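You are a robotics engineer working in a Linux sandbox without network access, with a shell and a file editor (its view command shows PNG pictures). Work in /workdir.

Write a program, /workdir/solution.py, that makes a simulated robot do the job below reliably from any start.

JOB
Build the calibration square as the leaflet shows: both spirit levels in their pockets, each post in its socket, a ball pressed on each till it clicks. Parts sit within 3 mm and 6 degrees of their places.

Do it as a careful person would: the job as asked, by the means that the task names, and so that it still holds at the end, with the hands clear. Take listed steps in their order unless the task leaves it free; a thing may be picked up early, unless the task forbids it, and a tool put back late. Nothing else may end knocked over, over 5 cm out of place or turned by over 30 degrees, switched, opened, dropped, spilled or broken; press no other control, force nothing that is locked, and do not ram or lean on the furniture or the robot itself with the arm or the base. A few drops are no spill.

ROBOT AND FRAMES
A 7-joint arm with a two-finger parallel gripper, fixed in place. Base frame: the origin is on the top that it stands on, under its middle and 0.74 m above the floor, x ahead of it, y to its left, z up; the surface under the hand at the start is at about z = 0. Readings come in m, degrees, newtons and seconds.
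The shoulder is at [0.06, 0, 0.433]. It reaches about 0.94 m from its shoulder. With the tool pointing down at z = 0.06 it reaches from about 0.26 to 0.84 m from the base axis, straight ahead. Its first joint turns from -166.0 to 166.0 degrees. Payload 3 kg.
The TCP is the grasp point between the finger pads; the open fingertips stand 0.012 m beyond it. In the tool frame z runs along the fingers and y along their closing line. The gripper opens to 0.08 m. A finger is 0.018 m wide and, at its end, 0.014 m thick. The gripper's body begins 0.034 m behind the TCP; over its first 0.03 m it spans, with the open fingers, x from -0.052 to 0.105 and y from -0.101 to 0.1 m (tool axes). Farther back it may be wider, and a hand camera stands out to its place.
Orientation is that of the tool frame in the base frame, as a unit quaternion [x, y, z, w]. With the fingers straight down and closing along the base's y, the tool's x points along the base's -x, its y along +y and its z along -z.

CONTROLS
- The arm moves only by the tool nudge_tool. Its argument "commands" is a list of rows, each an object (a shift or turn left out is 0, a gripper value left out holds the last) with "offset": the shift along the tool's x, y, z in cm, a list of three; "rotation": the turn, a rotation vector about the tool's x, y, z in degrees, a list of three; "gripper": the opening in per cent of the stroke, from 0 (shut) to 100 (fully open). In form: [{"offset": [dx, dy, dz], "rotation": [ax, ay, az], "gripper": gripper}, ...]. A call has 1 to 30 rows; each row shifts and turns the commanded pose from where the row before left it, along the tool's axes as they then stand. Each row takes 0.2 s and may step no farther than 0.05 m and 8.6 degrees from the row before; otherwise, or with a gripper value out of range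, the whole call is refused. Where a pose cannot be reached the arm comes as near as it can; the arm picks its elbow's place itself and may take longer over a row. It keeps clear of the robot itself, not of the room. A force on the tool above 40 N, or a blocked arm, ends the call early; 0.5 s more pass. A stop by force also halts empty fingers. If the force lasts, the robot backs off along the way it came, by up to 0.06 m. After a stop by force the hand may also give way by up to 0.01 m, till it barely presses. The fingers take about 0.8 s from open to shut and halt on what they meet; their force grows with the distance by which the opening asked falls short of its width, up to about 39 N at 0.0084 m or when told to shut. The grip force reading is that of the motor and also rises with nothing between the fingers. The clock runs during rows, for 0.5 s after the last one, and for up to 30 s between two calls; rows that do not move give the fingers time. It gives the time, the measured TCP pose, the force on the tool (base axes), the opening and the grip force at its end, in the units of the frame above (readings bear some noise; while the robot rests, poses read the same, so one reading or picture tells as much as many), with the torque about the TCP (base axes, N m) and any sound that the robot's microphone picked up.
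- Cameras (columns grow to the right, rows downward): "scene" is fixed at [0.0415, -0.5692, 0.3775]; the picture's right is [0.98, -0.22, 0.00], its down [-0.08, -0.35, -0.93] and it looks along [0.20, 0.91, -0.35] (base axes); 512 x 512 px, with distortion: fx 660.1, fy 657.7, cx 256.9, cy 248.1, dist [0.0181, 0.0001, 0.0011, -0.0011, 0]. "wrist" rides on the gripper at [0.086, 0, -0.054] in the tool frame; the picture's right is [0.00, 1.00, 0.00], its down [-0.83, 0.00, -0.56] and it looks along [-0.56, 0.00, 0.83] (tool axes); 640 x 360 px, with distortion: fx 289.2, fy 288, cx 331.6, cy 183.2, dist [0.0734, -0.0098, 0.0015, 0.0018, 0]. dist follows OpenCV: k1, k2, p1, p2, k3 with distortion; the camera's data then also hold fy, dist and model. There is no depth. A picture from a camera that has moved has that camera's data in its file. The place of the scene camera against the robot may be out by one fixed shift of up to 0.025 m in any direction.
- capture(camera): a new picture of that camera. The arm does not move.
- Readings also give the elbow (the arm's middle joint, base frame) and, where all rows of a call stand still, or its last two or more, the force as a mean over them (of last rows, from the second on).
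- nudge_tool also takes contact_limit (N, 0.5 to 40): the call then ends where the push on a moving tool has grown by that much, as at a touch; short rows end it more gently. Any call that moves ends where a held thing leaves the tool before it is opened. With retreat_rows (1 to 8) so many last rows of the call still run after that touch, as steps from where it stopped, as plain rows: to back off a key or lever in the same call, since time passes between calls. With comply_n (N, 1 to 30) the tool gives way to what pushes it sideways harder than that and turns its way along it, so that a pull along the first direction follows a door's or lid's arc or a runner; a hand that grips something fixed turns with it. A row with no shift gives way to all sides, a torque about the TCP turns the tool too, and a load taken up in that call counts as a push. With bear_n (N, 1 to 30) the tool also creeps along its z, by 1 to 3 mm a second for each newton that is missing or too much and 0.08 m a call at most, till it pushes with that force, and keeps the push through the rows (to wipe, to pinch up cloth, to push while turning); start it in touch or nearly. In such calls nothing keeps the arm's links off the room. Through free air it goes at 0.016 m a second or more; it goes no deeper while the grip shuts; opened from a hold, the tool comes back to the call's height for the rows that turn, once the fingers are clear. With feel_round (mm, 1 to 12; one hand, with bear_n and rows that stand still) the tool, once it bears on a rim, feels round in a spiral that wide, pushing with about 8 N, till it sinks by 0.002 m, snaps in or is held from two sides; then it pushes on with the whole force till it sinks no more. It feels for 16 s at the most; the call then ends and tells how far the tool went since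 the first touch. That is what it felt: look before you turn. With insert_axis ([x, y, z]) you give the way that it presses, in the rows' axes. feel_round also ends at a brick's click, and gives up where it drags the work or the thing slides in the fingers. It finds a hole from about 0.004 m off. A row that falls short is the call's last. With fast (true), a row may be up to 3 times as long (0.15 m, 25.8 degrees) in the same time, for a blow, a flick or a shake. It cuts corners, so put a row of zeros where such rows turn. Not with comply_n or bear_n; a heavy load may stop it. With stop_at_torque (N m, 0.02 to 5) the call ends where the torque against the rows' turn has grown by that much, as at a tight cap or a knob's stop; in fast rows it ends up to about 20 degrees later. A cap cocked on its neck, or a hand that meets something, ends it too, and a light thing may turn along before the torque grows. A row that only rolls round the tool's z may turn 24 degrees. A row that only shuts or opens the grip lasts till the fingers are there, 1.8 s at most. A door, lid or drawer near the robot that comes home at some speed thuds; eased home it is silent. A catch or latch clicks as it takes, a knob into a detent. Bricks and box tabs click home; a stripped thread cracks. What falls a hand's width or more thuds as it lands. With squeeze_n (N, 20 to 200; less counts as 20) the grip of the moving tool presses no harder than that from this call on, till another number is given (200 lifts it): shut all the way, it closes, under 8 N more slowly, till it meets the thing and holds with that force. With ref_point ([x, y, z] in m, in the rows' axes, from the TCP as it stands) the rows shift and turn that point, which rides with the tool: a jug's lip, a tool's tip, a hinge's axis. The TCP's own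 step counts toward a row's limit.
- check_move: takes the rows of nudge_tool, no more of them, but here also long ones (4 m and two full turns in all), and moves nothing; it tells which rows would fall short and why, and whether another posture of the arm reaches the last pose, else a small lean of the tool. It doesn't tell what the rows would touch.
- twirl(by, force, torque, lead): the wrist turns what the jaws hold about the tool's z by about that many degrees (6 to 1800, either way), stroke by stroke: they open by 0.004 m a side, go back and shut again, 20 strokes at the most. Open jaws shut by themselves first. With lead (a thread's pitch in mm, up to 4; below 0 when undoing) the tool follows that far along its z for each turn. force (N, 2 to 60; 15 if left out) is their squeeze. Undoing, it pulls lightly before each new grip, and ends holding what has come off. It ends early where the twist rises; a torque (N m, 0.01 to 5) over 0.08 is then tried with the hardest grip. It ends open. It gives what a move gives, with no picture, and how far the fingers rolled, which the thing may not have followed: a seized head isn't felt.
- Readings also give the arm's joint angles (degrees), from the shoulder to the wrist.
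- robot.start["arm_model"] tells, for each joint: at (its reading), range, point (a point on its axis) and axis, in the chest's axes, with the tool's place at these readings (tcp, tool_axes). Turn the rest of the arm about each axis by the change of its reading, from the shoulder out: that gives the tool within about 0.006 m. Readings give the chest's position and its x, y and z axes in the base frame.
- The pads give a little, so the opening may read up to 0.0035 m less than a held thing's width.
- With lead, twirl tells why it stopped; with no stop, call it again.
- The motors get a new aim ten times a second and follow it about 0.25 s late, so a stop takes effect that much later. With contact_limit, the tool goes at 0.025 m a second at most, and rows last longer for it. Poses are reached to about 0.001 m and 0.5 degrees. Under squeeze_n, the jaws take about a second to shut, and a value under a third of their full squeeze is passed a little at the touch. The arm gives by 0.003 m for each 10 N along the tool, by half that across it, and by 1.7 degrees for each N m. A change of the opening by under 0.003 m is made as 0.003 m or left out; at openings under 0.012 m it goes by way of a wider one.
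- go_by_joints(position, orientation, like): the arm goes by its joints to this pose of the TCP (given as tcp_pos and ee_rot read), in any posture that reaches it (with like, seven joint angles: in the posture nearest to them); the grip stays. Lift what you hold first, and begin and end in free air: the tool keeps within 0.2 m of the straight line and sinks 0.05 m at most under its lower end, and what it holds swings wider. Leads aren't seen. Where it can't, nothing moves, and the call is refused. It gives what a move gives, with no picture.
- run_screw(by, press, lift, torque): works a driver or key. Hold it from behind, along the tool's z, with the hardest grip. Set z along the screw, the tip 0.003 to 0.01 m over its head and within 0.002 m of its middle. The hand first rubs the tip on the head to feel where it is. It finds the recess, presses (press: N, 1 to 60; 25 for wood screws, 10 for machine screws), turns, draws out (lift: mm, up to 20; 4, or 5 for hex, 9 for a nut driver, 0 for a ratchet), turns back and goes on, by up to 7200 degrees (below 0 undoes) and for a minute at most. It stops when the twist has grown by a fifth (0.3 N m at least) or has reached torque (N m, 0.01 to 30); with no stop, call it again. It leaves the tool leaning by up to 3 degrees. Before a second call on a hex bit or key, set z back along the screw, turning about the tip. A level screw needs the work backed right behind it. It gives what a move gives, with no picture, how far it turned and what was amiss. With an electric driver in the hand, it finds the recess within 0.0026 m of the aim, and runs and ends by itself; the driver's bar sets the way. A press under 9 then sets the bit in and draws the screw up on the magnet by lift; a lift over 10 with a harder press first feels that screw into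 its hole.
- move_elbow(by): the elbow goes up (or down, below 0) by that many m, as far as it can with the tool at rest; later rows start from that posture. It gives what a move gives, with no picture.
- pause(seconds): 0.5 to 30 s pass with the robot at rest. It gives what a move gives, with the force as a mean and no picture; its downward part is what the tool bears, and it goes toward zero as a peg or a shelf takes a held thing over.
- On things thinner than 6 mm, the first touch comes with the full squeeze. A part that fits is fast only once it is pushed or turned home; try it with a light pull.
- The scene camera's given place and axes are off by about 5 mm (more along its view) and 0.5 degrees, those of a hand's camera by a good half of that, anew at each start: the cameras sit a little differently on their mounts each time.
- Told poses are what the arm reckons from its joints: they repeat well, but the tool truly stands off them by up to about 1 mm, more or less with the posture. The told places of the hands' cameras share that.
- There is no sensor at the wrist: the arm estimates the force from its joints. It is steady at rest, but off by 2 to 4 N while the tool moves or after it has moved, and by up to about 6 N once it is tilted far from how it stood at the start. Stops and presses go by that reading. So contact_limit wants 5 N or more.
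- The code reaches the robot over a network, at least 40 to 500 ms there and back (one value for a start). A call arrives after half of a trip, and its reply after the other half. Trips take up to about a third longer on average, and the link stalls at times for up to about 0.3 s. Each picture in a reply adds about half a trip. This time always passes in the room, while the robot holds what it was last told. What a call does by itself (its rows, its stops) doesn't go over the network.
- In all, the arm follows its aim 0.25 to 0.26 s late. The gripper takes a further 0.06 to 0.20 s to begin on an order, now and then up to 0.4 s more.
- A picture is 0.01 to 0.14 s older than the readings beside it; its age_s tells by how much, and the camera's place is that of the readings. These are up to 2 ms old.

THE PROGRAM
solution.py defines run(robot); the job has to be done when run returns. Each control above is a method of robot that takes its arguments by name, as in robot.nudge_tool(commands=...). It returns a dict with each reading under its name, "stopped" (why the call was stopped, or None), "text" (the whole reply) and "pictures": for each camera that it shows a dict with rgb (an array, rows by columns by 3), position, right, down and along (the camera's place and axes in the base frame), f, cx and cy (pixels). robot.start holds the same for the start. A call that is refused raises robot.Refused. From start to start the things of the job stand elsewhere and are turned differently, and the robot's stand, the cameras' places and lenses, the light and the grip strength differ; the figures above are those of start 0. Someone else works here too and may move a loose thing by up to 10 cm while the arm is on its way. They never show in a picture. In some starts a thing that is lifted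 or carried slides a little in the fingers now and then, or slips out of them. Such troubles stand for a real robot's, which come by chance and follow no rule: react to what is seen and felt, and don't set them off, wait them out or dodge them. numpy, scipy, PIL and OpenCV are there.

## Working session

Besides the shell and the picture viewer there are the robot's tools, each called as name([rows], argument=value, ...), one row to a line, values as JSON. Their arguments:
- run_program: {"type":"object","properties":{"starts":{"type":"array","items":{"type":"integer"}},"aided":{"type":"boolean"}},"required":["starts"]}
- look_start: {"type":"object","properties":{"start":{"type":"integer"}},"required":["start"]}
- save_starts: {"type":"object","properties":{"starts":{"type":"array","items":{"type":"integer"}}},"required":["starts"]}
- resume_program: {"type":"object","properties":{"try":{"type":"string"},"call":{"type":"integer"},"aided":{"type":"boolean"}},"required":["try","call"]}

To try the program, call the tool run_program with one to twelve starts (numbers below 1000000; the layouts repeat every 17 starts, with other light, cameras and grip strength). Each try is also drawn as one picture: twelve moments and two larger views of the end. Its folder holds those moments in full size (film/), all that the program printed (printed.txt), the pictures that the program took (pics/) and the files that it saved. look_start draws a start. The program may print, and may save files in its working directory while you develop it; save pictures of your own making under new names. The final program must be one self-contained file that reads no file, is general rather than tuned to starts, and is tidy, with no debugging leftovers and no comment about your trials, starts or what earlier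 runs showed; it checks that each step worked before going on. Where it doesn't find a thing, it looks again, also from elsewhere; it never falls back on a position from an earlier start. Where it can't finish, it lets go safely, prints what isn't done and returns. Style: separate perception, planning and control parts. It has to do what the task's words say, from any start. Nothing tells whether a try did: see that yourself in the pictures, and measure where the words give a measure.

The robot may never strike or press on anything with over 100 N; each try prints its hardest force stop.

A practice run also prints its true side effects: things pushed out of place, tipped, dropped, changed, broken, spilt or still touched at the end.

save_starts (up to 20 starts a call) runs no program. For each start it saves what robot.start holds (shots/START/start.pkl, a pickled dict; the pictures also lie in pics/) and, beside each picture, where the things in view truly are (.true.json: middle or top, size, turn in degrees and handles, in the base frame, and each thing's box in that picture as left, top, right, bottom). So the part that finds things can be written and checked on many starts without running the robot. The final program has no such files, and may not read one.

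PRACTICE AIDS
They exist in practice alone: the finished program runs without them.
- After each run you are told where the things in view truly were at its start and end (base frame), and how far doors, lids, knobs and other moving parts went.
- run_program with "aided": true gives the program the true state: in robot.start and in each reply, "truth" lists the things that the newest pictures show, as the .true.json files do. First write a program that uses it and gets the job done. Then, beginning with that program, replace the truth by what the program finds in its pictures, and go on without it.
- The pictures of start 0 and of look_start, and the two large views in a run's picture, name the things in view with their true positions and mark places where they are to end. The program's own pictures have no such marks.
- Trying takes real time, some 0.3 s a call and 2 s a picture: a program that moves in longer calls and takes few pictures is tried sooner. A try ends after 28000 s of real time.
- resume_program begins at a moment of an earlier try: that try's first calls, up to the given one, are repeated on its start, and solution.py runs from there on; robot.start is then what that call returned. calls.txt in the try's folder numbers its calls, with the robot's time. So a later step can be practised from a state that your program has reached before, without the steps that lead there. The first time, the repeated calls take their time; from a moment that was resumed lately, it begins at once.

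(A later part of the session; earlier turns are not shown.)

```bash
cd /workdir/dev; cat src/34_tracking.py src/40_planning.py src/42_looking.py
```

```text
# ----- Keeping the world up to date -----

def refit(world, thing, views):
    """A known thing's fit to the views near its pose, or None if they show too little of it."""
    blockers = occluders(world, thing)
    showing = best_views(views, thing.middle, blockers, 4 if thing in world.parts else 12)
    if sum(sharpness(view.eye, thing.middle) for view in showing) < 0.5:
        return None
    if thing in world.parts:
        return fit_part(world, thing, showing, thing.pose)
    return fit_outlines(views if thing is world.frame else showing, thing.outlines, flat_pose(*thing.pose[:2, 3], 0, yaw_of(thing.pose)),
                        [0.004, 0.004, 0.0003, 0, 0, 0.03], blockers, (5, 3, 2), calibrate=thing is world.frame and len(showing) > 3)


def check_thing(world, thing, views):
    """Refines a thing's pose from the views that show it; forgets the pose if they show that it is not there."""
    fit = refit(world, thing, views)
    if fit is None:
        return
    if fit.support > {"ball": BALL_LIKE, "level": 0.65, "post": 0.65}.get(thing.kind, 0.4):
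        thing.pose = fit.pose
    else:
        thing.forget()


def update_world(world, views):
    """Checks the known things against fresh views and looks in them for the others."""
    if world.frame.pose is not None:
        check_thing(world, world.frame, views)
    if world.frame.pose is None:
        find_frame(world, views)
        if world.frame.pose is None:
            return
        for place in world.places:
            for part in place.parts:
                part.pose = place.pose if part.place is place else part.pose
    if world.leaflet.pose is None:
        find_leaflet(world, views)
    for thing in [world.post_board, world.ball_board] + world.parts:
        if thing.pose is not None:
            check_thing(world, thing, views)
        if thing.place is not None and not is_seated(thing, thing.place):
            thing.place = None
    if world.post_board.pose is None or world.ball_board.pose is None:
        find_boards(world, views)
    for part in sorted(world.levels + list(world.posts.values()), key=lambda part: -POST_LENGTH.get(part.colour, 0)):
        if part in world.missing:
            find_coloured(world, part, views)
    lost_balls = [ball for ball in world.balls if ball in world.missing]
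    if lost_balls:
        find_balls(world, lost_balls, views)


def is_seated(part, place):
    """Whether a part lies at its place as closely as the pictures can tell."""
    if place.holder.pose is None:
        return False
    axis = 0 if part.kind == "level" else 2
    askew = np.arccos(min(1.0, abs(part.pose[:3, axis] @ place.pose[:3, axis])))
    return gap_between(part.pose, place.pose) < 0.003 and max(askew, lean_of(part.pose)) < np.radians(6)


def gone_from_view(world, view):
    """The things that this view plainly does not show where they were."""
    fits = [(thing, refit(world, thing, [view])) for thing in world.things if thing.pose is not None and thing is not world.leaflet]
    return [thing for thing, fit in fits if fit is not None and fit.support < 0.2 and fit.seen > 0.5]


def track(world, thing, views):
    """A finer fit of the thing that the hand is nearing, to the views from its way. It keeps its spin about its own axis."""
    start, blockers = thing.pose, occluders(world, thing)
    if thing.kind == "ball":
        rough = fit_ball(world, thing, views[:2], start)
        fine = fit_outlines(views[1:], thing.outlines[:1], rough.pose, [0.001] * 3 + [0] * 3, blockers, (4, 2.5, 2)) if views[1:] else rough
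        return rough._replace(pose=fine.pose)
    flat = thing not in world.parts or (thing.kind == "level" and np.abs(start[2, 1:3]).max() > 0.999)
    turns = [0, 0, 0.05] if flat else [0.015, 0.015, 0] if lean_of(start) < np.radians(8) else [0.03, 0.03, 0.05]
    return fit_outlines(views, thing.outlines[:1] if thing in world.parts else thing.outlines, start,
                        [0.003, 0.003, 0.001] + turns, blockers, (7, 4, 2.5, 2))


def lies_as_thought(world, part, views):
    """Whether these near views agree on which side a ball or a level turns up. If not, the part's pose is put right."""
    if part.kind == "post":
        return True
    seen = (collar_pose if part.kind == "ball" else bubble_pose)(world, part, views, part.pose)
    agree = seen[:3, 2] @ part.pose[:3, 2] > np.cos(np.radians(15))
    part.pose = part.pose if agree else seen
    return agree


def fit_hold(view, hold):
    """How a part now sits between the fingers, and the support for that. It may have slid down or turned about the closing line."""
    part, start, axes = hold.part, view.tool @ hold.offset, view.tool[:3, :3]
    outlines = part.outlines if part.kind == "ball" else part.outlines[:1]
    fit = fit_outlines([view], outlines, start, [0.0004, 0.001, 0.0004, 0.02, 0.015, 0.02 * (part.kind == "level")], reaches=(7, 4, 2.5, 2), axes=axes)
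    if fit.support < 0.5 or np.linalg.norm(((fit.pose - start)[:3, 3] @ axes)[::2]) > 0.001:
        ahead = unit(np.cross(axes[:, 1], -UP))
        slid = fit_outlines([view], outlines, start, [0.0005, 0.001, 0.004, 0.02, 0.08, 0], reaches=(16, 10, 6, 4, 2.5, 2),
                            axes=np.column_stack([ahead, axes[:, 1], np.cross(ahead, axes[:, 1])]))
        fit = slid if slid.support > fit.support - 0.05 else fit
    return fit._replace(pose=inverse(view.tool) @ fit.pose)


# =============================================================================================
# Planning
# =============================================================================================

ROOMY = 0.03
JOINT_MARGIN = np.radians([4, 4, 4, 1.5, 4, 3, 8])
STRAIGHT_ELBOW = np.radians(27)


def elbow_up_posture(tools):
    """The joints that bring the tool near each pose with the arm in one upright plane."""
    wrist = tools[:, :3, 3] - WRIST_TO_TCP * tools[:, :3, 2] - SHOULDER
    heading = np.arctan2(wrist[:, 1], wrist[:, 0])
    lean = np.arctan2(tools[:, 0, 2] * np.cos(heading) + tools[:, 1, 2] * np.sin(heading), -tools[:, 2, 2])
    out = np.hypot(wrist[:, 0], wrist[:, 1]) - LINKS[6][0] * np.cos(lean)
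    rise = wrist[:, 2] - LINKS[6][0] * np.sin(lean)
    crank, upper, fore = LINKS[3][0], LINKS[2][1], LINKS[4][1]
    a, b = np.hypot(upper, crank), np.hypot(fore, crank)
    span = np.clip(np.hypot(out, rise), 0.2, a + b - 0.004)
    joints = np.zeros((len(tools), 7))
    joints[:, 0] = heading
    joints[:, 1] = np.arctan2(out, rise) - np.arccos((a * a + span ** 2 - b * b) / (2 * a * span)) - np.arctan2(crank, upper)
    joints[:, 3] = np.pi - np.arccos((a * a + b * b - span ** 2) / (2 * a * b)) + STRAIGHT_ELBOW
    joints[:, 5] = np.pi - joints[:, 1] - joints[:, 3] - lean
    rest = np.swapaxes(link_frames(joints)[:, -1, :3, :3], 1, 2) @ tools[:, :3, :3]
    roll, middle = np.arctan2(rest[:, 1, 0] - rest[:, 0, 1], rest[:, 0, 0] + rest[:, 1, 1]), JOINT_RANGE[6].mean()
    joints[:, 6] = (roll - middle + np.pi) % (2 * np.pi) - np.pi + middle
    return joints


def solve_joints(tools, near=None):
    """Joints for a stack of tool poses, and which of the poses they reach."""
    joints = elbow_up_posture(tools) if near is None else np.array(np.broadcast_to(near, (len(tools), 7)))
    low, high = JOINT_RANGE[:, 0] + JOINT_MARGIN, JOINT_RANGE[:, 1] - JOINT_MARGIN
    low[3] = STRAIGHT_ELBOW + np.radians(9)
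    open_ = np.arange(len(tools))
    for _ in range(30):
        if not len(open_):
            break
        joints[open_] = np.clip(joints[open_], low, high)
        frames, goals = link_frames(joints[open_]), tools[open_]
        turn = Rotation.from_matrix(goals[:, :3, :3] @ np.swapaxes(frames[:, -1, :3, :3], 1, 2)).as_rotvec()
        error = np.hstack([goals[:, :3, 3] - frames[:, -1, :3, 3], 0.3 * turn])
        off = np.linalg.norm(error, axis=1) > 3e-4
        open_, frames, error = open_[off], frames[off], error[off]
        axes = frames[:, :7, :3, 2] * JOINT_SIGN[:, None]
        effect = np.concatenate([np.cross(axes, frames[:, -1:, :3, 3] - frames[:, :7, :3, 3]), 0.3 * axes], axis=2)
        step = (effect @ np.linalg.solve(np.swapaxes(effect, 1, 2) @ effect + 5e-5 * np.eye(6), error[..., None]))[..., 0]
        joints[open_] += step * np.minimum(1, 0.3 / (np.abs(step).max(1, keepdims=True) + 1e-9))
    reached = np.ones(len(tools), bool)
    reached[open_] = False
    return joints, reached


def posture_cost(joints):
    """Grows as the arm stretches, twists out of its plane or nears a joint's end."""
    room = np.minimum(joints - JOINT_RANGE[:, 0], JOINT_RANGE[:, 1] - joints)
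    cramped = np.maximum(0, 1 - room / np.radians([20, 15, 20, 8, 20, 15, 25])) ** 2
    stretched = np.maximum(0, 1 - (joints[..., 3] - STRAIGHT_ELBOW) / np.radians(35)) ** 2
    return 1.5 * cramped.sum(-1) + 3 * stretched + 0.6 * (joints[..., 2] ** 2 + joints[..., 4] ** 2)


def clearance(moving, fixed):
    """For each of a stack of box sets, a lower bound of its gap to the fixed boxes; ROOMY at most."""
    gaps = np.full(len(moving.poses), ROOMY)
    centres, radii = moving.poses[..., :3, 3], np.linalg.norm(moving.halves, axis=1)
    for T, half in zip(fixed.poses, fixed.halves):
        outside = np.maximum(np.abs((centres - T[:3, 3]) @ T[:3, :3]) - half, 0)
        stack, box = np.nonzero((np.linalg.norm(outside, axis=-1) - radii < gaps[:, None]) & (gaps[:, None] > 0))
        if not len(stack):
            continue
        own = np.swapaxes(moving.poses[stack, box, :3, :3], 1, 2)
        other = np.broadcast_to(T[:3, :3].T, own.shape)
        apart = centres[stack, box] - T[:3, 3]
        axes = np.concatenate([own, other, unit(np.cross(own[:, :, None], other[:, None]).reshape(-1, 9, 3))], axis=1)
        gap = (np.abs(axes @ apart[..., None]) - np.abs(axes @ np.swapaxes(own, 1, 2)) @ moving.halves[box, :, None]
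               - np.abs(axes @ T[:3, :3]) @ half[:, None])
        np.minimum.at(gaps, stack, gap.max((1, 2)))
    return gaps


def lowest(boxes):
    """The height of the lowest corner of a box set, or of each in a stack."""
    return (boxes.poses[..., 2, 3] - (np.abs(boxes.poses[..., 2, :3]) * boxes.halves).sum(-1)).min(-1)


def arm_clearance(joints, obstacles):
    frames = link_frames(joints)
    links = [boxes.at(frames[:, k]) for k, boxes in FOREARM.items()]
    arm = links[0] + links[1] + links[2]
    return np.minimum.reduce([clearance(arm, obstacles), lowest(arm), clearance(links[2], STAND) + 0.01])


def body_clearance(joints, hand, obstacles):
    """The gap that arm and hand keep to the obstacles, the table and the robot's stand in each posture."""
    hand = hand.at(link_frames(joints)[:, -1])
    return np.minimum.reduce([clearance(hand, obstacles + STAND), lowest(hand), arm_clearance(joints, obstacles)])


def joint_line(start, end):
    """Closely spaced postures from one to another."""
    count = int(np.abs(end - start) @ [0.8, 0.8, 0.5, 0.6, 0.3, 0.3, 0.12] / 0.012) + 2
    return np.linspace(start, end, count)


def raised_posture(joints, height):
    """A posture with the tool at least this high, drawn toward mid reach where it has to be."""
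    tool = link_frames(joints)[-1]
    rise = np.array([0, 0, max(0.0, height - tool[2, 3])])
    out = (tool[:3, 3] - SHOULDER) * (1, 1, 0)
    inward = 0.52 * unit(out) - out
    options, reached = solve_joints(np.array([shifted(tool, rise + share * inward) for share in (0, 0.15, 0.35, 0.6, 1)]), joints)
    return options[reached.argmax()] if reached.any() else joints


def plan_route(start, goal, hand, obstacles):
    """Postures to pass, each on a straight line in the joints from the last, or None. Low routes come first."""
    ends = body_clearance(np.array([start, goal]), hand, obstacles)
    end_points = link_frames(np.array([start, goal]))[:, -1, :3, 3]

    def is_free(route):
        postures = np.vstack([joint_line(a, b) for a, b in zip([start] + route, route)])
        travel = np.linalg.norm(link_frames(postures)[:, -1, None, :3, 3] - end_points, axis=2)
        needed = np.minimum((ends - 0.002 + 0.12 * travel).min(1), 0.024)
        return (body_clearance(postures, hand, obstacles) >= needed).all()

    if is_free([goal]):
        return [goal]
    for height in (0.12, 0.16, 0.2, 0.25, 0.3, 0.36, 0.43, 0.5):
        leave, arrive = raised_posture(start, height), raised_posture(goal, height)
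        middle = link_frames((leave + arrive) / 2)[-1]
        between = np.array([shifted(middle, (SHOULDER + radius * unit((middle[:3, 3] - SHOULDER) * (1, 1, 0)) - middle[:3, 3]) * (1, 1, 0))
                            for radius in (0.4, 0.55)])
        detours, reached = solve_joints(between, (leave + arrive) / 2)
        for route in [[arrive], [leave], [leave, arrive]] + [[leave, detour, arrive] for detour in detours[reached]]:
            if is_free(route + [goal]):
                return route + [goal]
    return None


# ----- Where to look -----

UNSEEN_ROOM = Boxes.spanning(((-1.2, 1.2), (-1.2, 1.2), (0, 0.28)))
LOOKOUT_HEIGHT = 0.38
FULL_COVER = 1.2

Lookout = namedtuple("Lookout", "tool joints cover")


def obstacles(world):
    """What the arm has to keep clear of; till the tall leaflet is found, that is all the room near the table."""
    return world.solids() if world.leaflet.pose is not None else UNSEEN_ROOM


def hand_boxes(world, opening):
    return PALM + finger_boxes(opening) + (world.hold.body if world.hold else Boxes())


def panorama(tool):
    """Tool poses that turn the camera all round, high over the place where the tool is."""
    position = np.append(tool[:2, 3], max(tool[2, 3], LOOKOUT_HEIGHT))
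    heading = np.arctan2(position[1], position[0] - SHOULDER[0])
    return [tool_pose(position, heading + np.radians(turn), np.radians(5)) for turn in (95, 180, 270, 360)]


def cover(view, points, blockers):
    """How much a view tells of each point on the table."""
    return view.sees(points, blockers, border=12) * np.minimum(sharpness(view.eye, points), 0.6 * FULL_COVER)


def lookouts(world, centre):
    """Free tool poses round `centre` from which to view the table, and their joints."""
    reach, heights = (0.2, [LOOKOUT_HEIGHT]) if world.leaflet.pose is None else (0.42, [0.22, 0.34])
    spots = np.vstack([ground_grid(centre, reach, 0.1, z).reshape(-1, 3) for z in heights])
    radius = np.linalg.norm((spots - SHOULDER)[:, :2], axis=1)
    spots = spots[(np.linalg.norm((spots - centre)[:, :2], axis=1) < reach + 0.01) & (radius > 0.3) & (radius < 0.72)]
    if world.leaflet.pose is not None:
        spots = spots[apply(inverse(world.leaflet.pose), spots)[:, 1] < 0]
    tools = np.array([tool_pose(spot, np.radians(yaw), np.radians(12)) for spot in spots for yaw in range(0, 360, 60)])
    joints, reached = solve_joints(tools)
    free = reached & (body_clearance(joints, hand_boxes(world, STROKE), obstacles(world)) >= ROOMY) & (posture_cost(joints) < 1.5)
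    return tools[free], joints[free]


def plan_looks(world, views, hints, joints, count):
    """The next few lookouts: those that add most to what the views tell of the places where things are likely."""
    centre = world.frame.pose[:3, 3] if world.frame.pose is not None else views[0].tool[:3, 3]
    known = np.array([thing.middle for thing in world.things if thing.pose is not None and thing is not world.leaflet] + [centre])
    points = ground_grid(centre, 0.72, 0.04, 0.01).reshape(-1, 3)
    points = points[within_reach(points)]

    def nearness(anchors, width):
        return np.exp(-np.linalg.norm((points[:, None] - anchors)[..., :2], axis=2).min(1) ** 2 / (2 * width ** 2))

    interest = 0.3 * nearness(centre[None], 0.3) + nearness(known, 0.1) + (12 * nearness(np.array(hints), 0.08) if hints else 0)
    doubtful = [part.middle for part in world.parts if part.pose is not None and part.place is None and not hints]
    points, interest = np.vstack([points, *doubtful]), np.append(interest, np.full(len(doubtful), 12.0))
    if world.leaflet.pose is None:
        points, interest = np.vstack([points, circle(0.38, 0.13, centre[:2])]), np.append(interest, np.full(32, 10.0))
    points, interest = points[interest > 0.05], interest[interest > 0.05]
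    blockers = world.tall_solids()
    covered = sum(cover(view, points, blockers) for view in views)
    options = [Lookout(tool, posture, cover(views[0].from_tool(tool), points, blockers)) for tool, posture in zip(*lookouts(world, centre))]
    eyes, chosen = [view.eye for view in views], []

    def worth(option):
        eye = (option.tool @ CAMERA_IN_TOOL)[:3, 3]
        gain = interest @ (np.exp(-2 * covered / FULL_COVER) * (1 - np.exp(-2 * option.cover / FULL_COVER)))
        return gain * min(1.0, np.linalg.norm(eyes - eye, axis=1).min() / 0.08) / (1 + 0.04 * np.abs(option.joints - joints).sum())

    while options and len(chosen) < count:
        chosen.append(max(options, key=worth))
        covered, joints = covered + chosen[-1].cover, chosen[-1].joints
        eyes.append((chosen[-1].tool @ CAMERA_IN_TOOL)[:3, 3])
    return chosen
```

```bash
cd /workdir/dev; cat src/44_grasping.py src/50_control.py
```

```text
# ----- How to take a part and put it down -----

TILTS = np.radians([0, 8, -8, 15, -15, 20, -20, 25, -25, 30, -30, 36, 42, 47])
STEEPEST_PUT = np.radians(48)
JAW_ROOM, TIGHT_JAW_ROOM = 0.004, 0.002
ENTRY_ROOM = 0.008
HOVER = 0.11
LEVEL_DROP = 0.0025

# A tool pose at which the fingers shut on a part or let it go, the part's pose between them, and how far they open.
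Grasp = namedtuple("Grasp", "tool seat opening doubt")


@dataclass
class Approach:
    """The tool's way to a grasp: from its hover, down along `rise`, and last straight down by `lift`."""
    cost: float
    tool: np.ndarray
    opening: float
    hold: Hold
    lift: float
    rise: np.ndarray
    joints: np.ndarray
    place: Place = None

    def stop(self, share):
        """The tool's pose on that way: 0 is just clear of the grasp, 1 is the hover."""
        return shifted(self.tool, self.lift * UP + share * self.rise)


def grip_lines(part):
    """Where a part can be gripped: a point, the heading of the closing line, and how much less sure that is than the best."""
    T, all_round = part.pose, np.radians(np.arange(0, 180, 15))
    if part.kind == "level":
        lines = [(apply(T, x * EX), k, (x / 0.013) ** 2) for k in (1, 2) for x in (0, -0.007, 0.007, -0.013, 0.013)] + [(T[:3, 3], 0, 1.0)]
        return [(point, np.arctan2(T[1, k], T[0, k]), doubt) for point, k, doubt in lines if abs(T[2, k]) < 0.45]
    across = np.arctan2(T[0, 2], -T[1, 2])
    if part.kind == "ball":
        return [(T[:3, 3], across + turn, 2 * abs(np.sin(turn) * np.sin(lean_of(T)))) for turn in all_round]
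    return [(apply(T, (POST_LENGTH[part.colour] - below) * UP), across + turn, doubt)
            for turn in (all_round if abs(T[2, 2]) > 0.99 else [0]) for below, doubt in ((0.014, 0.0), (0.006, 0.3), (0.0, 1.0))]


def grasps(part):
    """The ways to grip a part with the fingertips just off what it lies on. A level that is gripped askew turns into line."""
    floor, level = part.bottom_at(part.pose), part.kind == "level"
    options = product(grip_lines(part), (-1, 1), TILTS, np.radians([0, -14, 14, -26, 26] if level else [0]), (0.002, 0.0052)[:1 + level])
    for (point, heading, doubt), side, tilt, skew, keep in options:
        tool = tool_pose(point, heading + skew + side * np.pi / 2, tilt)
        tool[2, 3] = max(point[2], floor + keep + FINGERTIP * np.cos(tilt) + 0.009 * abs(np.sin(tilt)))
        seat = pose(point, skew * UP) @ shifted(part.pose, -point)
        width = Hold(part, inverse(tool) @ seat).width / np.cos(skew) + 0.022 * abs(np.tan(skew))
        yield Grasp(tool, seat, width + 2 * JAW_ROOM, doubt + 6 * abs(skew))
        if not skew:
            yield Grasp(tool, seat, width + 2 * TIGHT_JAW_ROOM, doubt + 1.5)


def slant_cost(tools):
    """Grows as the fingers leave the vertical, the more so with the camera low or with one finger low."""
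    ahead, aside = np.arcsin(np.clip(tools[..., 2, 0], -1, 1)), np.arcsin(np.clip(tools[..., 2, 1], -1, 1))
    return (ahead / np.radians(np.where(ahead > 0, 34, 25))) ** 2 + (aside / np.radians(15)) ** 2


def crowding(boxes, paths, solids, least, enough):
    """A cost for each path of poses that grows as the boxes on it near a solid; without end under `least`."""
    moving = boxes.at(paths.reshape(-1, 4, 4))
    gaps = np.array([lowest(moving) * enough / 0.002] + [clearance(moving, solid) for solid in solids])
    gaps = gaps.reshape(len(gaps), *paths.shape[:2]).min(2)
    too_near = (gaps < least).any(0) | (lowest(moving).reshape(paths.shape[:2]).min(1) < least)
    return np.where(too_near, np.inf, (np.maximum(0, 1 - gaps / enough) ** 2).sum(0))


def rate_paths(world, part, tools, seats, shifts, opening):
    """The cost of carrying each tool pose, and the part at its seat there, through its shifts; and the joints at the last."""
    solids = [STAND] + [thing.body.at(thing.pose) for thing in world.things if thing.pose is not None and thing is not part]
    paths, carried = (shifted(np.repeat(poses[:, None], shifts.shape[1], 1), shifts) for poses in (tools, seats))
    marks = np.unique([0, shifts.shape[1] * 2 // 3, shifts.shape[1] - 1])
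    joints, reached = (values.reshape(len(tools), len(marks), -1) for values in solve_joints(paths[:, marks].reshape(-1, 4, 4)))
    smooth = np.abs(np.diff(joints, axis=1)).max((1, 2), initial=0) < 0.7
    costs = np.where(reached.all((1, 2)) & smooth, posture_cost(joints).max(1), np.inf)
    checks = [lambda k: 2.0 * crowding(PALM, paths[k], solids, 0.003, 0.025),
              lambda k: 1.5 * crowding(finger_boxes(opening), paths[k], solids, 0.0005, 0.008),
              lambda k: np.where(arm_clearance(joints[k].reshape(-1, 7), world.solids(part)).reshape(k.sum(), -1).min(1) < 0.012, np.inf, 0)]
    if shifts.shape[1] > 3:
        checks.append(lambda k: crowding(part.body, carried[k, 3:], solids, 0.0, 0.008))
    for check in checks:
        free = np.isfinite(costs)
        if free.any():
            costs[free] += check(free)
    return costs, joints[:, -1]


def approaches(world, part, options, lift, avoided):
    """The free ways to these grasps, the cheapest first: back along the fingers, straight up, or up toward mid reach."""
    tools, seats, openings, doubts = map(np.array, zip(*options))
    costs = doubts + slant_cost(tools)
    costs += occluders(world, part).hide(apply(seats[0], part.body.poses[0, :3, 3]), (tools @ CAMERA_IN_TOOL)[:, :3, 3] + 0.03 * UP)
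    for failed in avoided:
        costs += 3.0 * (np.linalg.norm((tools - failed)[:, :3] * (1, 1, 1, 20), axis=(1, 2)) < 0.5)
    out = (tools[:, :3, 3] - SHOULDER) * (1, 1, 0)
    rises = (-tools[:, :3, 2], np.tile(UP, (len(tools), 1)), unit(UP + 0.6 * unit(0.5 * unit(out) - out)))
    shares, ways = np.array([0, 0, 0, 0.15, 0.3, 0.5, 0.75, 1])[:, None], []
    for opening in np.unique(openings.round(3)):
        k = np.flatnonzero(openings.round(3) == opening)
        k = k[np.isfinite(rate_paths(world, part, tools[k], seats[k], np.zeros((len(k), 1, 3)), opening)[0])]
        for extra, rise in zip((0.0, 0.2, 0.4), rises) if len(k) else ():
            shifts = np.array([0, 0.5, 1, 1, 1, 1, 1, 1])[:, None] * lift * UP + shares * HOVER * rise[k, None]
            path_costs, joints = rate_paths(world, part, tools[k], seats[k], shifts, opening)
            ways += [Approach(costs[i] + cost + extra, tools[i], opening, Hold(part, inverse(tools[i]) @ seats[i]), lift, HOVER * rise[i], posture)
                     for i, cost, posture in zip(k, path_costs, joints) if np.isfinite(cost)]
    return sorted(ways, key=lambda way: way.cost)


def ways_to_take(world, part, avoided):
    """Yields ever less likely ways to take a part, in batches, each with the least that the batch can cost."""
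    options = list(grasps(part))
    if options:
        tools = np.array([grasp.tool for grasp in options])
        least = np.array([grasp.doubt for grasp in options]) + slant_cost(tools)
        least[clearance(PALM.at(tools), part.body.at(part.pose)) < 0.004] = np.inf
        in_hole = part.kind == "post" and lean_of(part.pose) < np.radians(20)
        lift = ENTRY_ROOM + (SPIGOT if in_hole else PIN if part.pose[2, 3] > BAR_TOP + 0.006 else 0)
        for low, high in zip(BATCHES, BATCHES[1:]):
            batch = [grasp for grasp, cost in zip(options, least) if low <= cost < high]
            yield approaches(world, part, batch, lift, avoided) if batch else []


BATCHES = (0, 0.5, 1.2, 2.5, 4, 99)


def way_to_put(world, hold, place, avoided, limit=np.inf):
    """The cheapest way to bring a held part into a place, if there is one that costs less than `limit`."""
    pocket = hold.part.kind == "level" and place.holder is not None
    seat = shifted(place.pose, pocket * LEVEL_DROP * UP)
    seats = [displaced(seat, np.append(np.zeros(3), yaw * UP)) for yaw in np.radians(np.arange(0, 360, 180 if pocket else 15))]
    options = [Grasp(seat @ inverse(hold.offset), seat, hold.width + 2 * TIGHT_JAW_ROOM + 0.003, 0.0) for seat in seats]
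    if -options[0].tool[2, 2] < np.cos(STEEPEST_PUT) or slant_cost(options[0].tool) >= limit:
        return None
    ways = approaches(world, hold.part, options, ENTRY_ROOM + place.depth, avoided)
    return replace(ways[0], place=place) if ways and ways[0].cost < limit else None


def free_spots(world, count=3):
    """Roomy places among the things on the table, at a good reach."""
    known = np.array([thing.middle[:2] for thing in world.things if thing.pose is not None] + [(0, 0)], np.float32)
    points = ground_grid(world.frame.pose[:3, 3], 0.5, 0.02, 0.0).reshape(-1, 3)
    points = points[[cv2.pointPolygonTest(cv2.convexHull(known), tuple(point[:2]), False) > 0 for point in points]]
    merit = (np.minimum(world.solids().distance(points), 0.09) + 0.5 * np.minimum(world.tall_solids().distance(points + 0.1 * UP), 0.2)
             - 0.2 * np.abs(np.linalg.norm((points - SHOULDER)[:, :2], axis=1) - 0.55))
    spots = []
    while len(points) and len(spots) < count:
        spots.append(points[merit.argmax()])
        apart = np.linalg.norm(points - spots[-1], axis=1) > 0.08
        points, merit = points[apart], merit[apart]
    return spots


def stopovers(world, hold, spots):
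    """Places where a held part can be set down to be gripped anew, each with the cost of what is then left to do."""
    part, options = hold.part, []
    if part.kind == "post" and world.post_board.pose is not None:
        holes = [Place("a hole of the board", [], world.post_board, pose((x, 0, POST_BOARD_TOP)), SPIGOT) for x in BOARD_STATIONS]
        options += [(0.0, hole) for hole in holes if world.solids(world.post_board, part).distance(hole.pose[None, :3, 3])[0] > 0.01]
    for tilt in TILTS:
        T = tool_pose((0, 0, 0), 0, tilt) @ hold.offset
        T[:3, 3] = 0
        if {"ball": True, "post": abs(T[2, 2]) < 0.15, "level": np.abs(T[2, 1:3]).max() > 0.93}[part.kind]:
            T[2, 3] = 0.001 - part.bottom_at(T)
            options += [(6 * lean_of(T), Place("a free spot on the table", [], None, shifted(T, spot), 0.0)) for spot in spots]
    return sorted(options, key=lambda option: option[0])


def way_to_stopover(world, hold, spots, avoided, limit=np.inf):
    """The cheapest way to set a held part down, if there is one that costs less than `limit`."""
    best = None
    for left_to_do, place in stopovers(world, hold, spots):
        way = way_to_put(world, hold, place, avoided, limit - left_to_do)
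        if way is not None:
            best = replace(way, cost=way.cost + left_to_do)
            limit = best.cost
    return best


def plan_pick(world, place, avoided):
    """The way to take a part that brings it to the place at the least cost; to a stopover if none leads there."""
    loose = [part for part in place.parts if part.pose is not None and part.place is None]
    best, least, distinct = None, np.inf, {}

    def weigh(ways, onward):
        nonlocal best, least
        for way in ways:
            put = onward(way.hold, least - way.cost) if way.cost < least else None
            if put is not None:
                best, least = way, way.cost + put.cost

    for bound, batches in zip(BATCHES[1:], zip_longest(*(ways_to_take(world, part, avoided) for part in loose), fillvalue=[])):
        fresh = {}
        for way in sorted(sum(batches, []), key=lambda way: way.cost):
            key = tuple(np.round(np.append(way.hold.offset[:3, 3] / 0.001, way.hold.offset[:3, 2] / 0.04)))
            if key not in distinct or way.cost < distinct[key].cost:
                distinct[key] = fresh[key] = way
        weigh(fresh.values(), lambda hold, limit: way_to_put(world, hold, place, avoided, limit))
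        if least < bound + 1:
            break
    if best is None:
        spots = free_spots(world)
        weigh(sorted(distinct.values(), key=lambda way: way.cost), lambda hold, limit: way_to_stopover(world, hold, spots, avoided, limit))
    return best


# =============================================================================================
# Control
# =============================================================================================

class Setback(Exception):
    """A step did not work out; the job looks at how things stand and tries again."""


class Arm:
    """The robot's controls in terms of tool poses in the base frame."""

    MAX_ROWS = 30

    def __init__(self, robot):
        self.robot = robot
        self.reply = robot.start
        self.aim = self.tool
        self.camera = Camera()

    @property
    def tool(self):
        return pose(self.reply["tcp_pos"], Rotation.from_quat(self.reply["ee_rot"]).as_rotvec())

    @property
    def joints(self):
        return np.radians(self.reply["joint angles"])

    @property
    def opening(self):
        return self.reply["grip_width"]

    @property
    def force(self):
        return np.array(self.reply.get("mean force", self.reply["ft_force"]))

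    def heard(self, *sounds):
        return any(line.startswith("heard") and sound in line for line in self.reply["text"].splitlines() for sound in sounds)

    def _send(self, control, **arguments):
        """Makes one call; tells whether it ran to its end."""
        try:
            self.reply = getattr(self.robot, control)(**arguments)
        except self.robot.Refused as refusal:
            raise Setback(f"the robot refused: {refusal}") from None
        return not self.reply["stopped"] and "out of reach" not in self.reply["text"]

    def look(self):
        """A new view. It also tells where the tool is, more finely than the readings; later moves count from there."""
        view = self.camera.view(self.robot.capture(camera="wrist")["pictures"]["wrist"], self.opening)
        self.aim = view.tool
        return view

    def follow(self, route, goal):
        """Goes by the joints through the postures of a route, in short legs, and ends at the pose `goal`."""
        stops = [self.joints]
        for posture in route:
            legs = int(np.ceil(np.max(np.abs(posture - stops[-1]) / np.radians([45, 35, 60, 45, 90, 60, 200]))))
            if np.abs(posture - stops[-1]).max() > np.radians(1):
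                stops += list(np.linspace(stops[-1], posture, legs + 1)[1:])
        tools = [link_frames(posture)[-1] for posture in stops[1:-1]] + [goal]
        for posture, tool in zip(stops[1:] or stops, tools):
            arrived = self._send("go_by_joints", position=tool[:3, 3].tolist(), like=np.degrees(posture).tolist(),
                                 orientation=Rotation.from_matrix(tool[:3, :3]).as_quat().tolist())
            self.aim = tool if arrived else self.tool
            if not arrived:
                raise Setback(f"the arm stopped on its way: {self.reply['stopped']}")

    def _rows(self, goals, step):
        rows = []
        for start, goal in zip([self.aim, *goals], goals):
            turn, shift = turn_between(start, goal), goal[:3, 3] - start[:3, 3]
            count = int(max(1, np.ceil(np.linalg.norm(shift) / step), np.ceil(np.linalg.norm(turn) / np.radians(5))))
            rows += [{"offset": (100 * shift / count @ (start @ pose(turn=turn * k / count))[:3, :3]).tolist(),
                      "rotation": np.degrees(turn / count).tolist()} for k in range(count)]
        return rows

    def can_slide(self, *goals):
        return "would fall short: row" not in self.robot.check_move(commands=self._rows(goals, 0.015)[:self.MAX_ROWS])["text"]

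    def slide(self, *goals, step=0.015, touch=None):
        """Moves the tool along straight lines, `step` per row; tells whether it got through untouched."""
        rows, limit = self._rows(goals, step), {} if touch is None else {"contact_limit": touch}
        for first in range(0, len(rows), self.MAX_ROWS):
            if not self._send("nudge_tool", commands=rows[first:first + self.MAX_ROWS], **limit):
                self.aim = self.tool
                return False
        self.aim = goals[-1]
        return True

    def grip(self, opening):
        self._send("nudge_tool", commands=[{"gripper": 100 * min(opening / STROKE, 1)}])
```

```bash
cd /workdir/dev; cat src/52_hand.py src/60_job.py logwrap.py lib.py cam.py build.py
```

```text
class Hand:
    """Takes parts and puts them in, steering by the wrist camera. Each step raises a Setback if it did not work."""

    NEAR = 0.25
    TOUCH, BUMP, HARDEST_PRESS = 7.0, 10.0, 34.0

    def __init__(self, arm, world):
        self.arm, self.world = arm, world
        self.way = None

    def travel(self, joints, tool):
        route = plan_route(self.arm.joints, joints, hand_boxes(self.world, self.arm.opening), obstacles(self.world))
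        if route is None:
            raise Setback("there is no free route")
        self.arm.follow(route, tool)

    def look(self):
        """A view past the held part, whose seat in the fingers is measured anew."""
        view, hold = self.arm.look(), self.world.hold
        if hold is not None:
            self.check_hold()
            fit = fit_hold(view, hold)
            hold.offset = fit.pose if fit.support > 0.3 else hold.offset
        return view.past(hold)

    def check_hold(self):
        hold = self.world.hold
        if hold is not None and self.arm.opening < hold.width / 2:
            hold.part.last_seen, self.world.hold = self.arm.tool[:3, 3], None
            raise Setback(f"the {hold.part.name} slipped out of the fingers")

    def _arrive(self, way):
        """Goes to the hover of a way, and sees there that all is still as it was."""
        self.travel(way.joints, way.stop(1))
        self.way, view = way, self.look()
        gone = gone_from_view(self.world, view)
        for thing in gone:
            thing.forget()
        if gone:
            raise Setback(f"the {gone[0].name} is no longer where it was")
        if not self.arm.can_slide(way.stop(0), way.tool):
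            raise Setback("the arm cannot go down here")
        return view

    def _lower(self, *goals):
        if not self.arm.slide(*goals, touch=self.BUMP):
            raise Setback("the hand met something on its way down")

    def _follow(self, thing, views):
        """Tracks a thing; gives the motion that carries its old pose into the new one."""
        before, fit = thing.pose, track(self.world, thing, views)
        if fit.support < 0.25:
            thing.forget()
            raise Setback(f"the {thing.name} is not where it seemed to be")
        thing.pose = fit.pose
        return fit.pose @ inverse(before)

    def _steer(self, tool):
        """Moves the end of the present way, as long as its plan still holds."""
        if gap_between(tool, self.way.tool) > 0.007 or np.linalg.norm(turn_between(tool, self.way.tool)) > np.radians(8):
            raise Setback("things lie otherwise than planned")
        self.way = replace(self.way, tool=tool)

    def take(self, way):
        arm, part = self.arm, way.hold.part
        arm.grip(way.opening)
        views = [self._arrive(way)]
        self._steer(self._follow(part, views) @ self.way.tool)
        self._lower(self.way.stop(self.NEAR))
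        views.append(self.look())
        self._steer(self._follow(part, views) @ self.way.tool)
        if not lies_as_thought(self.world, part, views):
            raise Setback(f"the {part.name} is turned otherwise than it seemed")
        self._lower(self.way.stop(0), self.way.tool)
        views.append(self.look())
        self._steer(self._follow(part, views) @ self.way.tool)
        miss = (inverse(arm.aim) @ self.way.tool)[:3, 3]
        if abs(miss[1]) > 0.0006:
            self._lower(arm.aim @ pose(miss[1] * EY))
        offset = inverse(arm.aim) @ self.way.tool @ way.hold.offset
        arm.grip(0)
        if not -0.004 < arm.opening - way.hold.width < 0.003:
            part.forget()
            raise Setback(f"the fingers did not shut on the {part.name}")
        part.pose, self.world.hold = None, Hold(part, offset)
        self.back_off()
        self.look()

    def put(self, way):
        place, hold = way.place, self.world.hold
        seat = inverse(place.pose) @ way.tool @ way.hold.offset
        views = [self._arrive(way)]
        for share in (self.NEAR, 0, None):
            if place.holder is not None:
                self._follow(place.holder, views)
            self._steer(place.pose @ seat @ inverse(hold.offset))
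            if share is not None:
                self._lower(self.way.stop(share))
                views.append(self.look())
        self._insert(hold.part, place)
        self.arm.grip(way.opening)
        hold.part.pose, self.world.hold = place.pose @ seat, None
        self.back_off()
        if hold.part in place.parts:
            hold.part.pose, hold.part.place = place.pose, place

    def _insert(self, part, place):
        """Lowers the held part till it stands; a ball is then pressed onto its pin."""
        arm, tool = self.arm, self.way.tool
        entry = shifted(tool, (place.depth + 0.003) * UP)
        arm.slide(entry, shifted(tool, -0.002 * UP if place.depth > 0.005 else 0), step=0.004, touch=self.TOUCH)
        self.check_hold()
        if arm.tool[2, 3] - tool[2, 3] > max(0.0025, 0.6 * place.depth):
            raise Setback(f"the {part.name} did not go in")
        if part.kind == "ball" and part in place.parts:
            self._press()

    def _press(self):
        """Presses straight down, a little harder each time, till it clicks. The arm gives twice as much along the tool as across."""
        arm = self.arm
        axes = arm.aim[:3, :3]
        push = -0.002 * axes @ ((0.5, 0.5, 1) * (UP @ axes))
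        for _ in range(10):
            if arm.heard("snap", "click"):
                return
            if arm.force[2] > self.HARDEST_PRESS or not arm.slide(shifted(arm.aim, push)):
                break
        if not arm.heard("snap", "click"):
            raise Setback("the ball did not click")

    def back_off(self):
        """Goes back along the present way to its hover, with the fingers open unless they hold a part."""
        way, self.way, arm = self.way, None, self.arm
        if way is not None:
            if self.world.hold is None and arm.opening < way.opening - 0.003:
                arm.grip(way.opening)
            rise = way.stop(0)[2, 3] - arm.aim[2, 3]
            arm.slide(*([shifted(arm.aim, rise * UP)] if rise > 0 else []), way.stop(1), step=0.008)
        self.check_hold()


# =============================================================================================
# The job
# =============================================================================================

class Job:
    """Looks the table over, fills the places in the leaflet's order, and checks the work."""

    LOOKS_A_ROUND, ROUNDS = 3, 6
    TRIES_A_PLACE = 10

    def __init__(self, robot):
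        self.arm, self.world = Arm(robot), World()
        self.hand = Hand(self.arm, self.world)
        self.avoided = []
        self.tries = dict.fromkeys(self.world.places, 0)

    def survey(self):
        """Looks all round from high up, then from wherever that tells most."""
        views, tools = [self.arm.look()], panorama(self.arm.tool)
        self.arm.slide(shifted(self.arm.aim, (tools[0] - self.arm.aim)[:3, 3]), step=0.04)
        for tool, joints, reached in zip(tools, *solve_joints(np.array(tools))):
            if reached:
                self.arm.follow([joints], tool)
                views.append(self.arm.look())
        update_world(self.world, views)
        self.search(views, [], self.world.things, least_rounds=2)

    def search(self, views, hints, wanted, least_rounds=1):
        """Looks from one new place after another till all wanted things are found."""
        world, arm = self.world, self.arm
        if world.hold is None and arm.opening < STROKE - 0.005:
            arm.grip(STROKE)
        views = views or [self.hand.look()]
        for done in range(self.ROUNDS):
            lost = [thing for thing in world.missing if thing in wanted or thing.last_seen is not None]
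            if done >= least_rounds and not lost:
                break
            where = hints + [thing.last_seen for thing in lost if thing.last_seen is not None and done < self.ROUNDS // 2]
            for lookout in plan_looks(world, views, where, arm.joints, self.LOOKS_A_ROUND):
                try:
                    self.hand.travel(lookout.joints, lookout.tool)
                    views.append(self.hand.look())
                except Setback as setback:
                    print(f"Looking round: {setback}.")
            update_world(world, views)
        for thing in world.things:
            thing.last_seen = None

    def open_places(self):
        """The places that are still to fill and whose holders stand ready, in their order."""
        return [place for place in self.world.places if not place.filled and self.tries[place] < self.TRIES_A_PLACE
                and (place.holder is self.world.frame or place.holder.place is not None)]

    def work_at(self, place):
        """Brings a part to the place, or a step nearer to it."""
        world = self.world
        if world.hold is None:
            way = plan_pick(world, place, self.avoided)
            if way is None:
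                raise Setback("no part for it can be reached")
            self.attempt(self.hand.take, way)
        way = way_to_put(world, world.hold, place, self.avoided) if world.hold.part in place.parts else None
        way = way or way_to_stopover(world, world.hold, free_spots(world), self.avoided)
        if way is None:
            raise Setback("there is nowhere to put the part")
        self.attempt(self.hand.put, way)
        if way.place is not place:
            self.search([], [way.tool[:3, 3]], [])

    def attempt(self, step, way):
        try:
            step(way)
        except Setback:
            self.avoided.append(way.tool)
            raise

    def build(self):
        while self.open_places():
            place = self.open_places()[0]
            self.tries[place] += 1
            try:
                self.work_at(place)
            except Setback as setback:
                print(f"At {place.name}: {setback}.")
                self.recover(place)

    def recover(self, place):
        spot = self.arm.tool[:3, 3]
        try:
            self.hand.back_off()
        except Setback as setback:
            print(f"Backing off: {setback}.")
        self.search([], [spot], place.parts + [place.holder])

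    def inspect(self):
        self.search([], [place.pose[:3, 3] for place in self.world.places if place.filled], [])

    def run(self):
        self.survey()
        while self.open_places():
            self.build()
            self.inspect()
        for place in self.world.places:
            if not place.filled:
                print(f"Not done: {place.name}.")


def run(robot):
    Job(robot).run()
import pickle, time, traceback
class Logged:
    def __init__(s,r): s._r=r; s.start=r.start; s.Refused=r.Refused; s.log=[('start',{},r.start)]
    def __getattr__(s,n):
        f=getattr(s._r,n)
        def call(**k):
            try: r=f(**k)
            except s.Refused as e:
                s.log.append((n,k,{'refused':str(e)})); raise
            s.log.append((n,k,r))
            if len(s.log)>MAXCALLS: raise RuntimeError('too many calls')
            return r
        return call
MAXCALLS=900
TRACE=[]
def tr(*a): TRACE.append('%4d '%(len(LOG.log)-1)+' '.join(map(str,a)))
def mm(v): return np.round(np.asarray(v)*1e3,1)
def dg(v): return np.round(np.degrees(v),1)
def spy(owner,name,after):
    f=owner[name] if isinstance(owner,dict) else getattr(owner,name)
    def g(*a,**k):
        t=time.process_time()
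        try: r=f(*a,**k)
        except Setback as e: tr(name,'SETBACK',e); raise
        o=after(r,*a,**k)
        if o: tr(name,o,'' if time.process_time()-t<2 else '(%.0fs)'%(time.process_time()-t))
        return r
    if isinstance(owner,dict): owner[name]=g
    else: setattr(owner,name,g)
def dway(w): return 'None' if w is None else '%s c%.1f at %s yaw %d tilt %d open %d rise %d -> %s'%(w.hold.part.name,w.cost,w.tool[:3,3].round(3),dg(yaw_of(w.tool)),dg(np.arcsin(w.tool[2,0])),w.opening*1e3,dg(np.arccos(min(1,w.rise[2]/HOVER))),w.place and w.place.name)
G=globals()
spy(G,'track',lambda r,w,t,v:'%s n%d sup %.2f seen %.2f d %s turn %s'%(t.name,len(v),r.support,r.seen,mm((r.pose-t.pose)[:3,3]),dg(turn_between(t.pose,r.pose))))
spy(G,'fit_hold',lambda r,v,h:'sup %.2f seen %.2f d %s turn %s'%(r.support,r.seen,mm((r.pose-h.offset)[:3,3]),dg(h.offset[:3,:3]@turn_between(h.offset,r.pose))))
spy(G,'update_world',lambda r,w,v:'%d views missing %s'%(len(v),[t.name for t in w.missing]))
spy(G,'gone_from_view',lambda r,w,v:r and str([t.name for t in r]))
spy(G,'plan_pick',lambda r,*a:dway(r))
spy(Hand,'take',lambda r,s,w:'done width %.1f'%(s.arm.opening*1e3))
spy(Hand,'put',lambda r,s,w:'done '+dway(w))
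spy(Hand,'_insert',lambda r,s,p,pl:'off %s F %s'%(mm((s.arm.tool-s.way.tool)[:3,3]),s.arm.force))
_run=run
def run(robot):
    global LOG
    L=LOG=Logged(robot); t=time.time()
    try: _run(L)
    except Exception: print(traceback.format_exc()[-900:])
    finally:
        for n,k,r in L.log:
            for p in r.get('pictures',{}).values(): p['rgb']=cv2.imencode('.png',p['rgb'])[1]
        pickle.dump(L.log,open('log.pkl','wb')); open('trace.txt','w').write('\n'.join(TRACE)+'\n')
        print('real %.0f s cpu %.0f s calls %d'%(time.time()-t,time.process_time(),len(L.log)))
import sys,os,time,pickle,glob
os.chdir('/workdir/dev'); sys.path.insert(0,'/workdir/dev')
for f in sorted(glob.glob('src/*.py')): exec(compile(open(f).read(),f,'exec'))
import cam, truth
def load(run):
    C=Camera(); return [C.view(v,v['last']['grip_width']) for v in cam.views(run)],C.mount
def draw(v,items,s=2,blockers=Boxes()):
    im=cv2.resize(np.clip(v.rgb*1.25,0,255).astype(np.uint8),None,fx=s,fy=s,interpolation=cv2.INTER_CUBIC)
    for outs,T in items:
        if T is None: continue
        for sh,n,p,nn in visible_contours(v,outs,T,blockers):
            for u in v.project(apply(T,p)): cv2.circle(im,tuple(np.round((u+.5)*s-.5).astype(int)),0 if s<3 else 1,(255,0,255),-1)
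    return im
def sheet(ims,cols,name='a.png'):
    h=max(i.shape[0] for i in ims);w=max(i.shape[1] for i in ims)
    ims=[cv2.copyMakeBorder(i,0,h-i.shape[0],0,w-i.shape[1],0) for i in ims]
    while len(ims)%cols: ims.append(ims[0]*0)
    cv2.imwrite('/workdir/dev/'+name,np.vstack([np.hstack(ims[i:i+cols]) for i in range(0,len(ims),cols)])[...,::-1])
import numpy as np, cv2, pickle, json
def K(c): return np.array([[c['f'],0,c['cx']],[0,c['fy'],c['cy']],[0,0,1.]])
def RC(c): return np.c_[c['right'],c['down'],c['along']]
def ray(c,uv):
    n=cv2.undistortPoints(np.array(uv,float).reshape(-1,1,2),K(c),np.array(c['dist'],float)).reshape(-1,2)
    return np.c_[n,np.ones(len(n))]@RC(c).T
def onz(c,uv,z):
    d=ray(c,uv);p=np.array(c['position']);return p+d*((z-p[2])/d[:,2])[:,None]
def proj(c,P):
    Q=(np.array(P,float).reshape(-1,3)-c['position'])@RC(c)
    return cv2.projectPoints(Q,np.zeros(3),np.zeros(3),K(c),np.array(c['dist'],float))[0].reshape(-1,2)
def start(i): return pickle.load(open(f'/workdir/shots/{i}/start.pkl','rb'))
from scipy.spatial.transform import Rotation as Rot
np.set_printoptions(precision=4,suppress=True,linewidth=160)
def views(run,cam='wrist'):
    L=pickle.load(open(f'/workdir/runs/{run}/log.pkl','rb')); out=[]
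    for i,(n,k,r) in enumerate(L):
        if 'tcp_pos' in r: last=r
        if cam in r.get('pictures',{}):
            w=dict(r['pictures'][cam]); w['rgb']=cv2.imdecode(w['rgb'],1) if w['rgb'].ndim<3 else w['rgb']; w['last']=last; w['call']=i; w['truth']=r.get('truth'); out.append(w)
    return out
def rectify(c,O,ex,ey,xr,yr,s):
    xs=np.arange(xr[0],xr[1],s); ys=np.arange(yr[1],yr[0],-s)
    X,Y=np.meshgrid(xs,ys); P=np.array(O)+X[...,None]*ex+Y[...,None]*ey
    uv=proj(c,P.reshape(-1,3)).reshape(len(ys),len(xs),2).astype(np.float32)
    return cv2.remap(c['rgb'],uv[...,0],uv[...,1],cv2.INTER_CUBIC)
def corrected(c,m):
    c=dict(c); R=RC(c); c['position']=c['position']+R@m[:3]; R=R@Rot.from_rotvec(m[3:6]).as_matrix()
    c['right'],c['down'],c['along']=R.T; return c
#!/usr/bin/env python3
# build.py [extra files...]: concatenates src/*.py (+ extras) into ../solution.py
import glob,sys,os
os.chdir(os.path.dirname(os.path.abspath(__file__)))
s=''.join(open(f).read() for f in sorted(glob.glob('src/*.py')))
for f in sys.argv[1:]: s+='\n'+open(f).read()
open('../solution.py','w').write(s.rstrip('\n')+'\n')
print(len(s.splitlines()),'lines')
```

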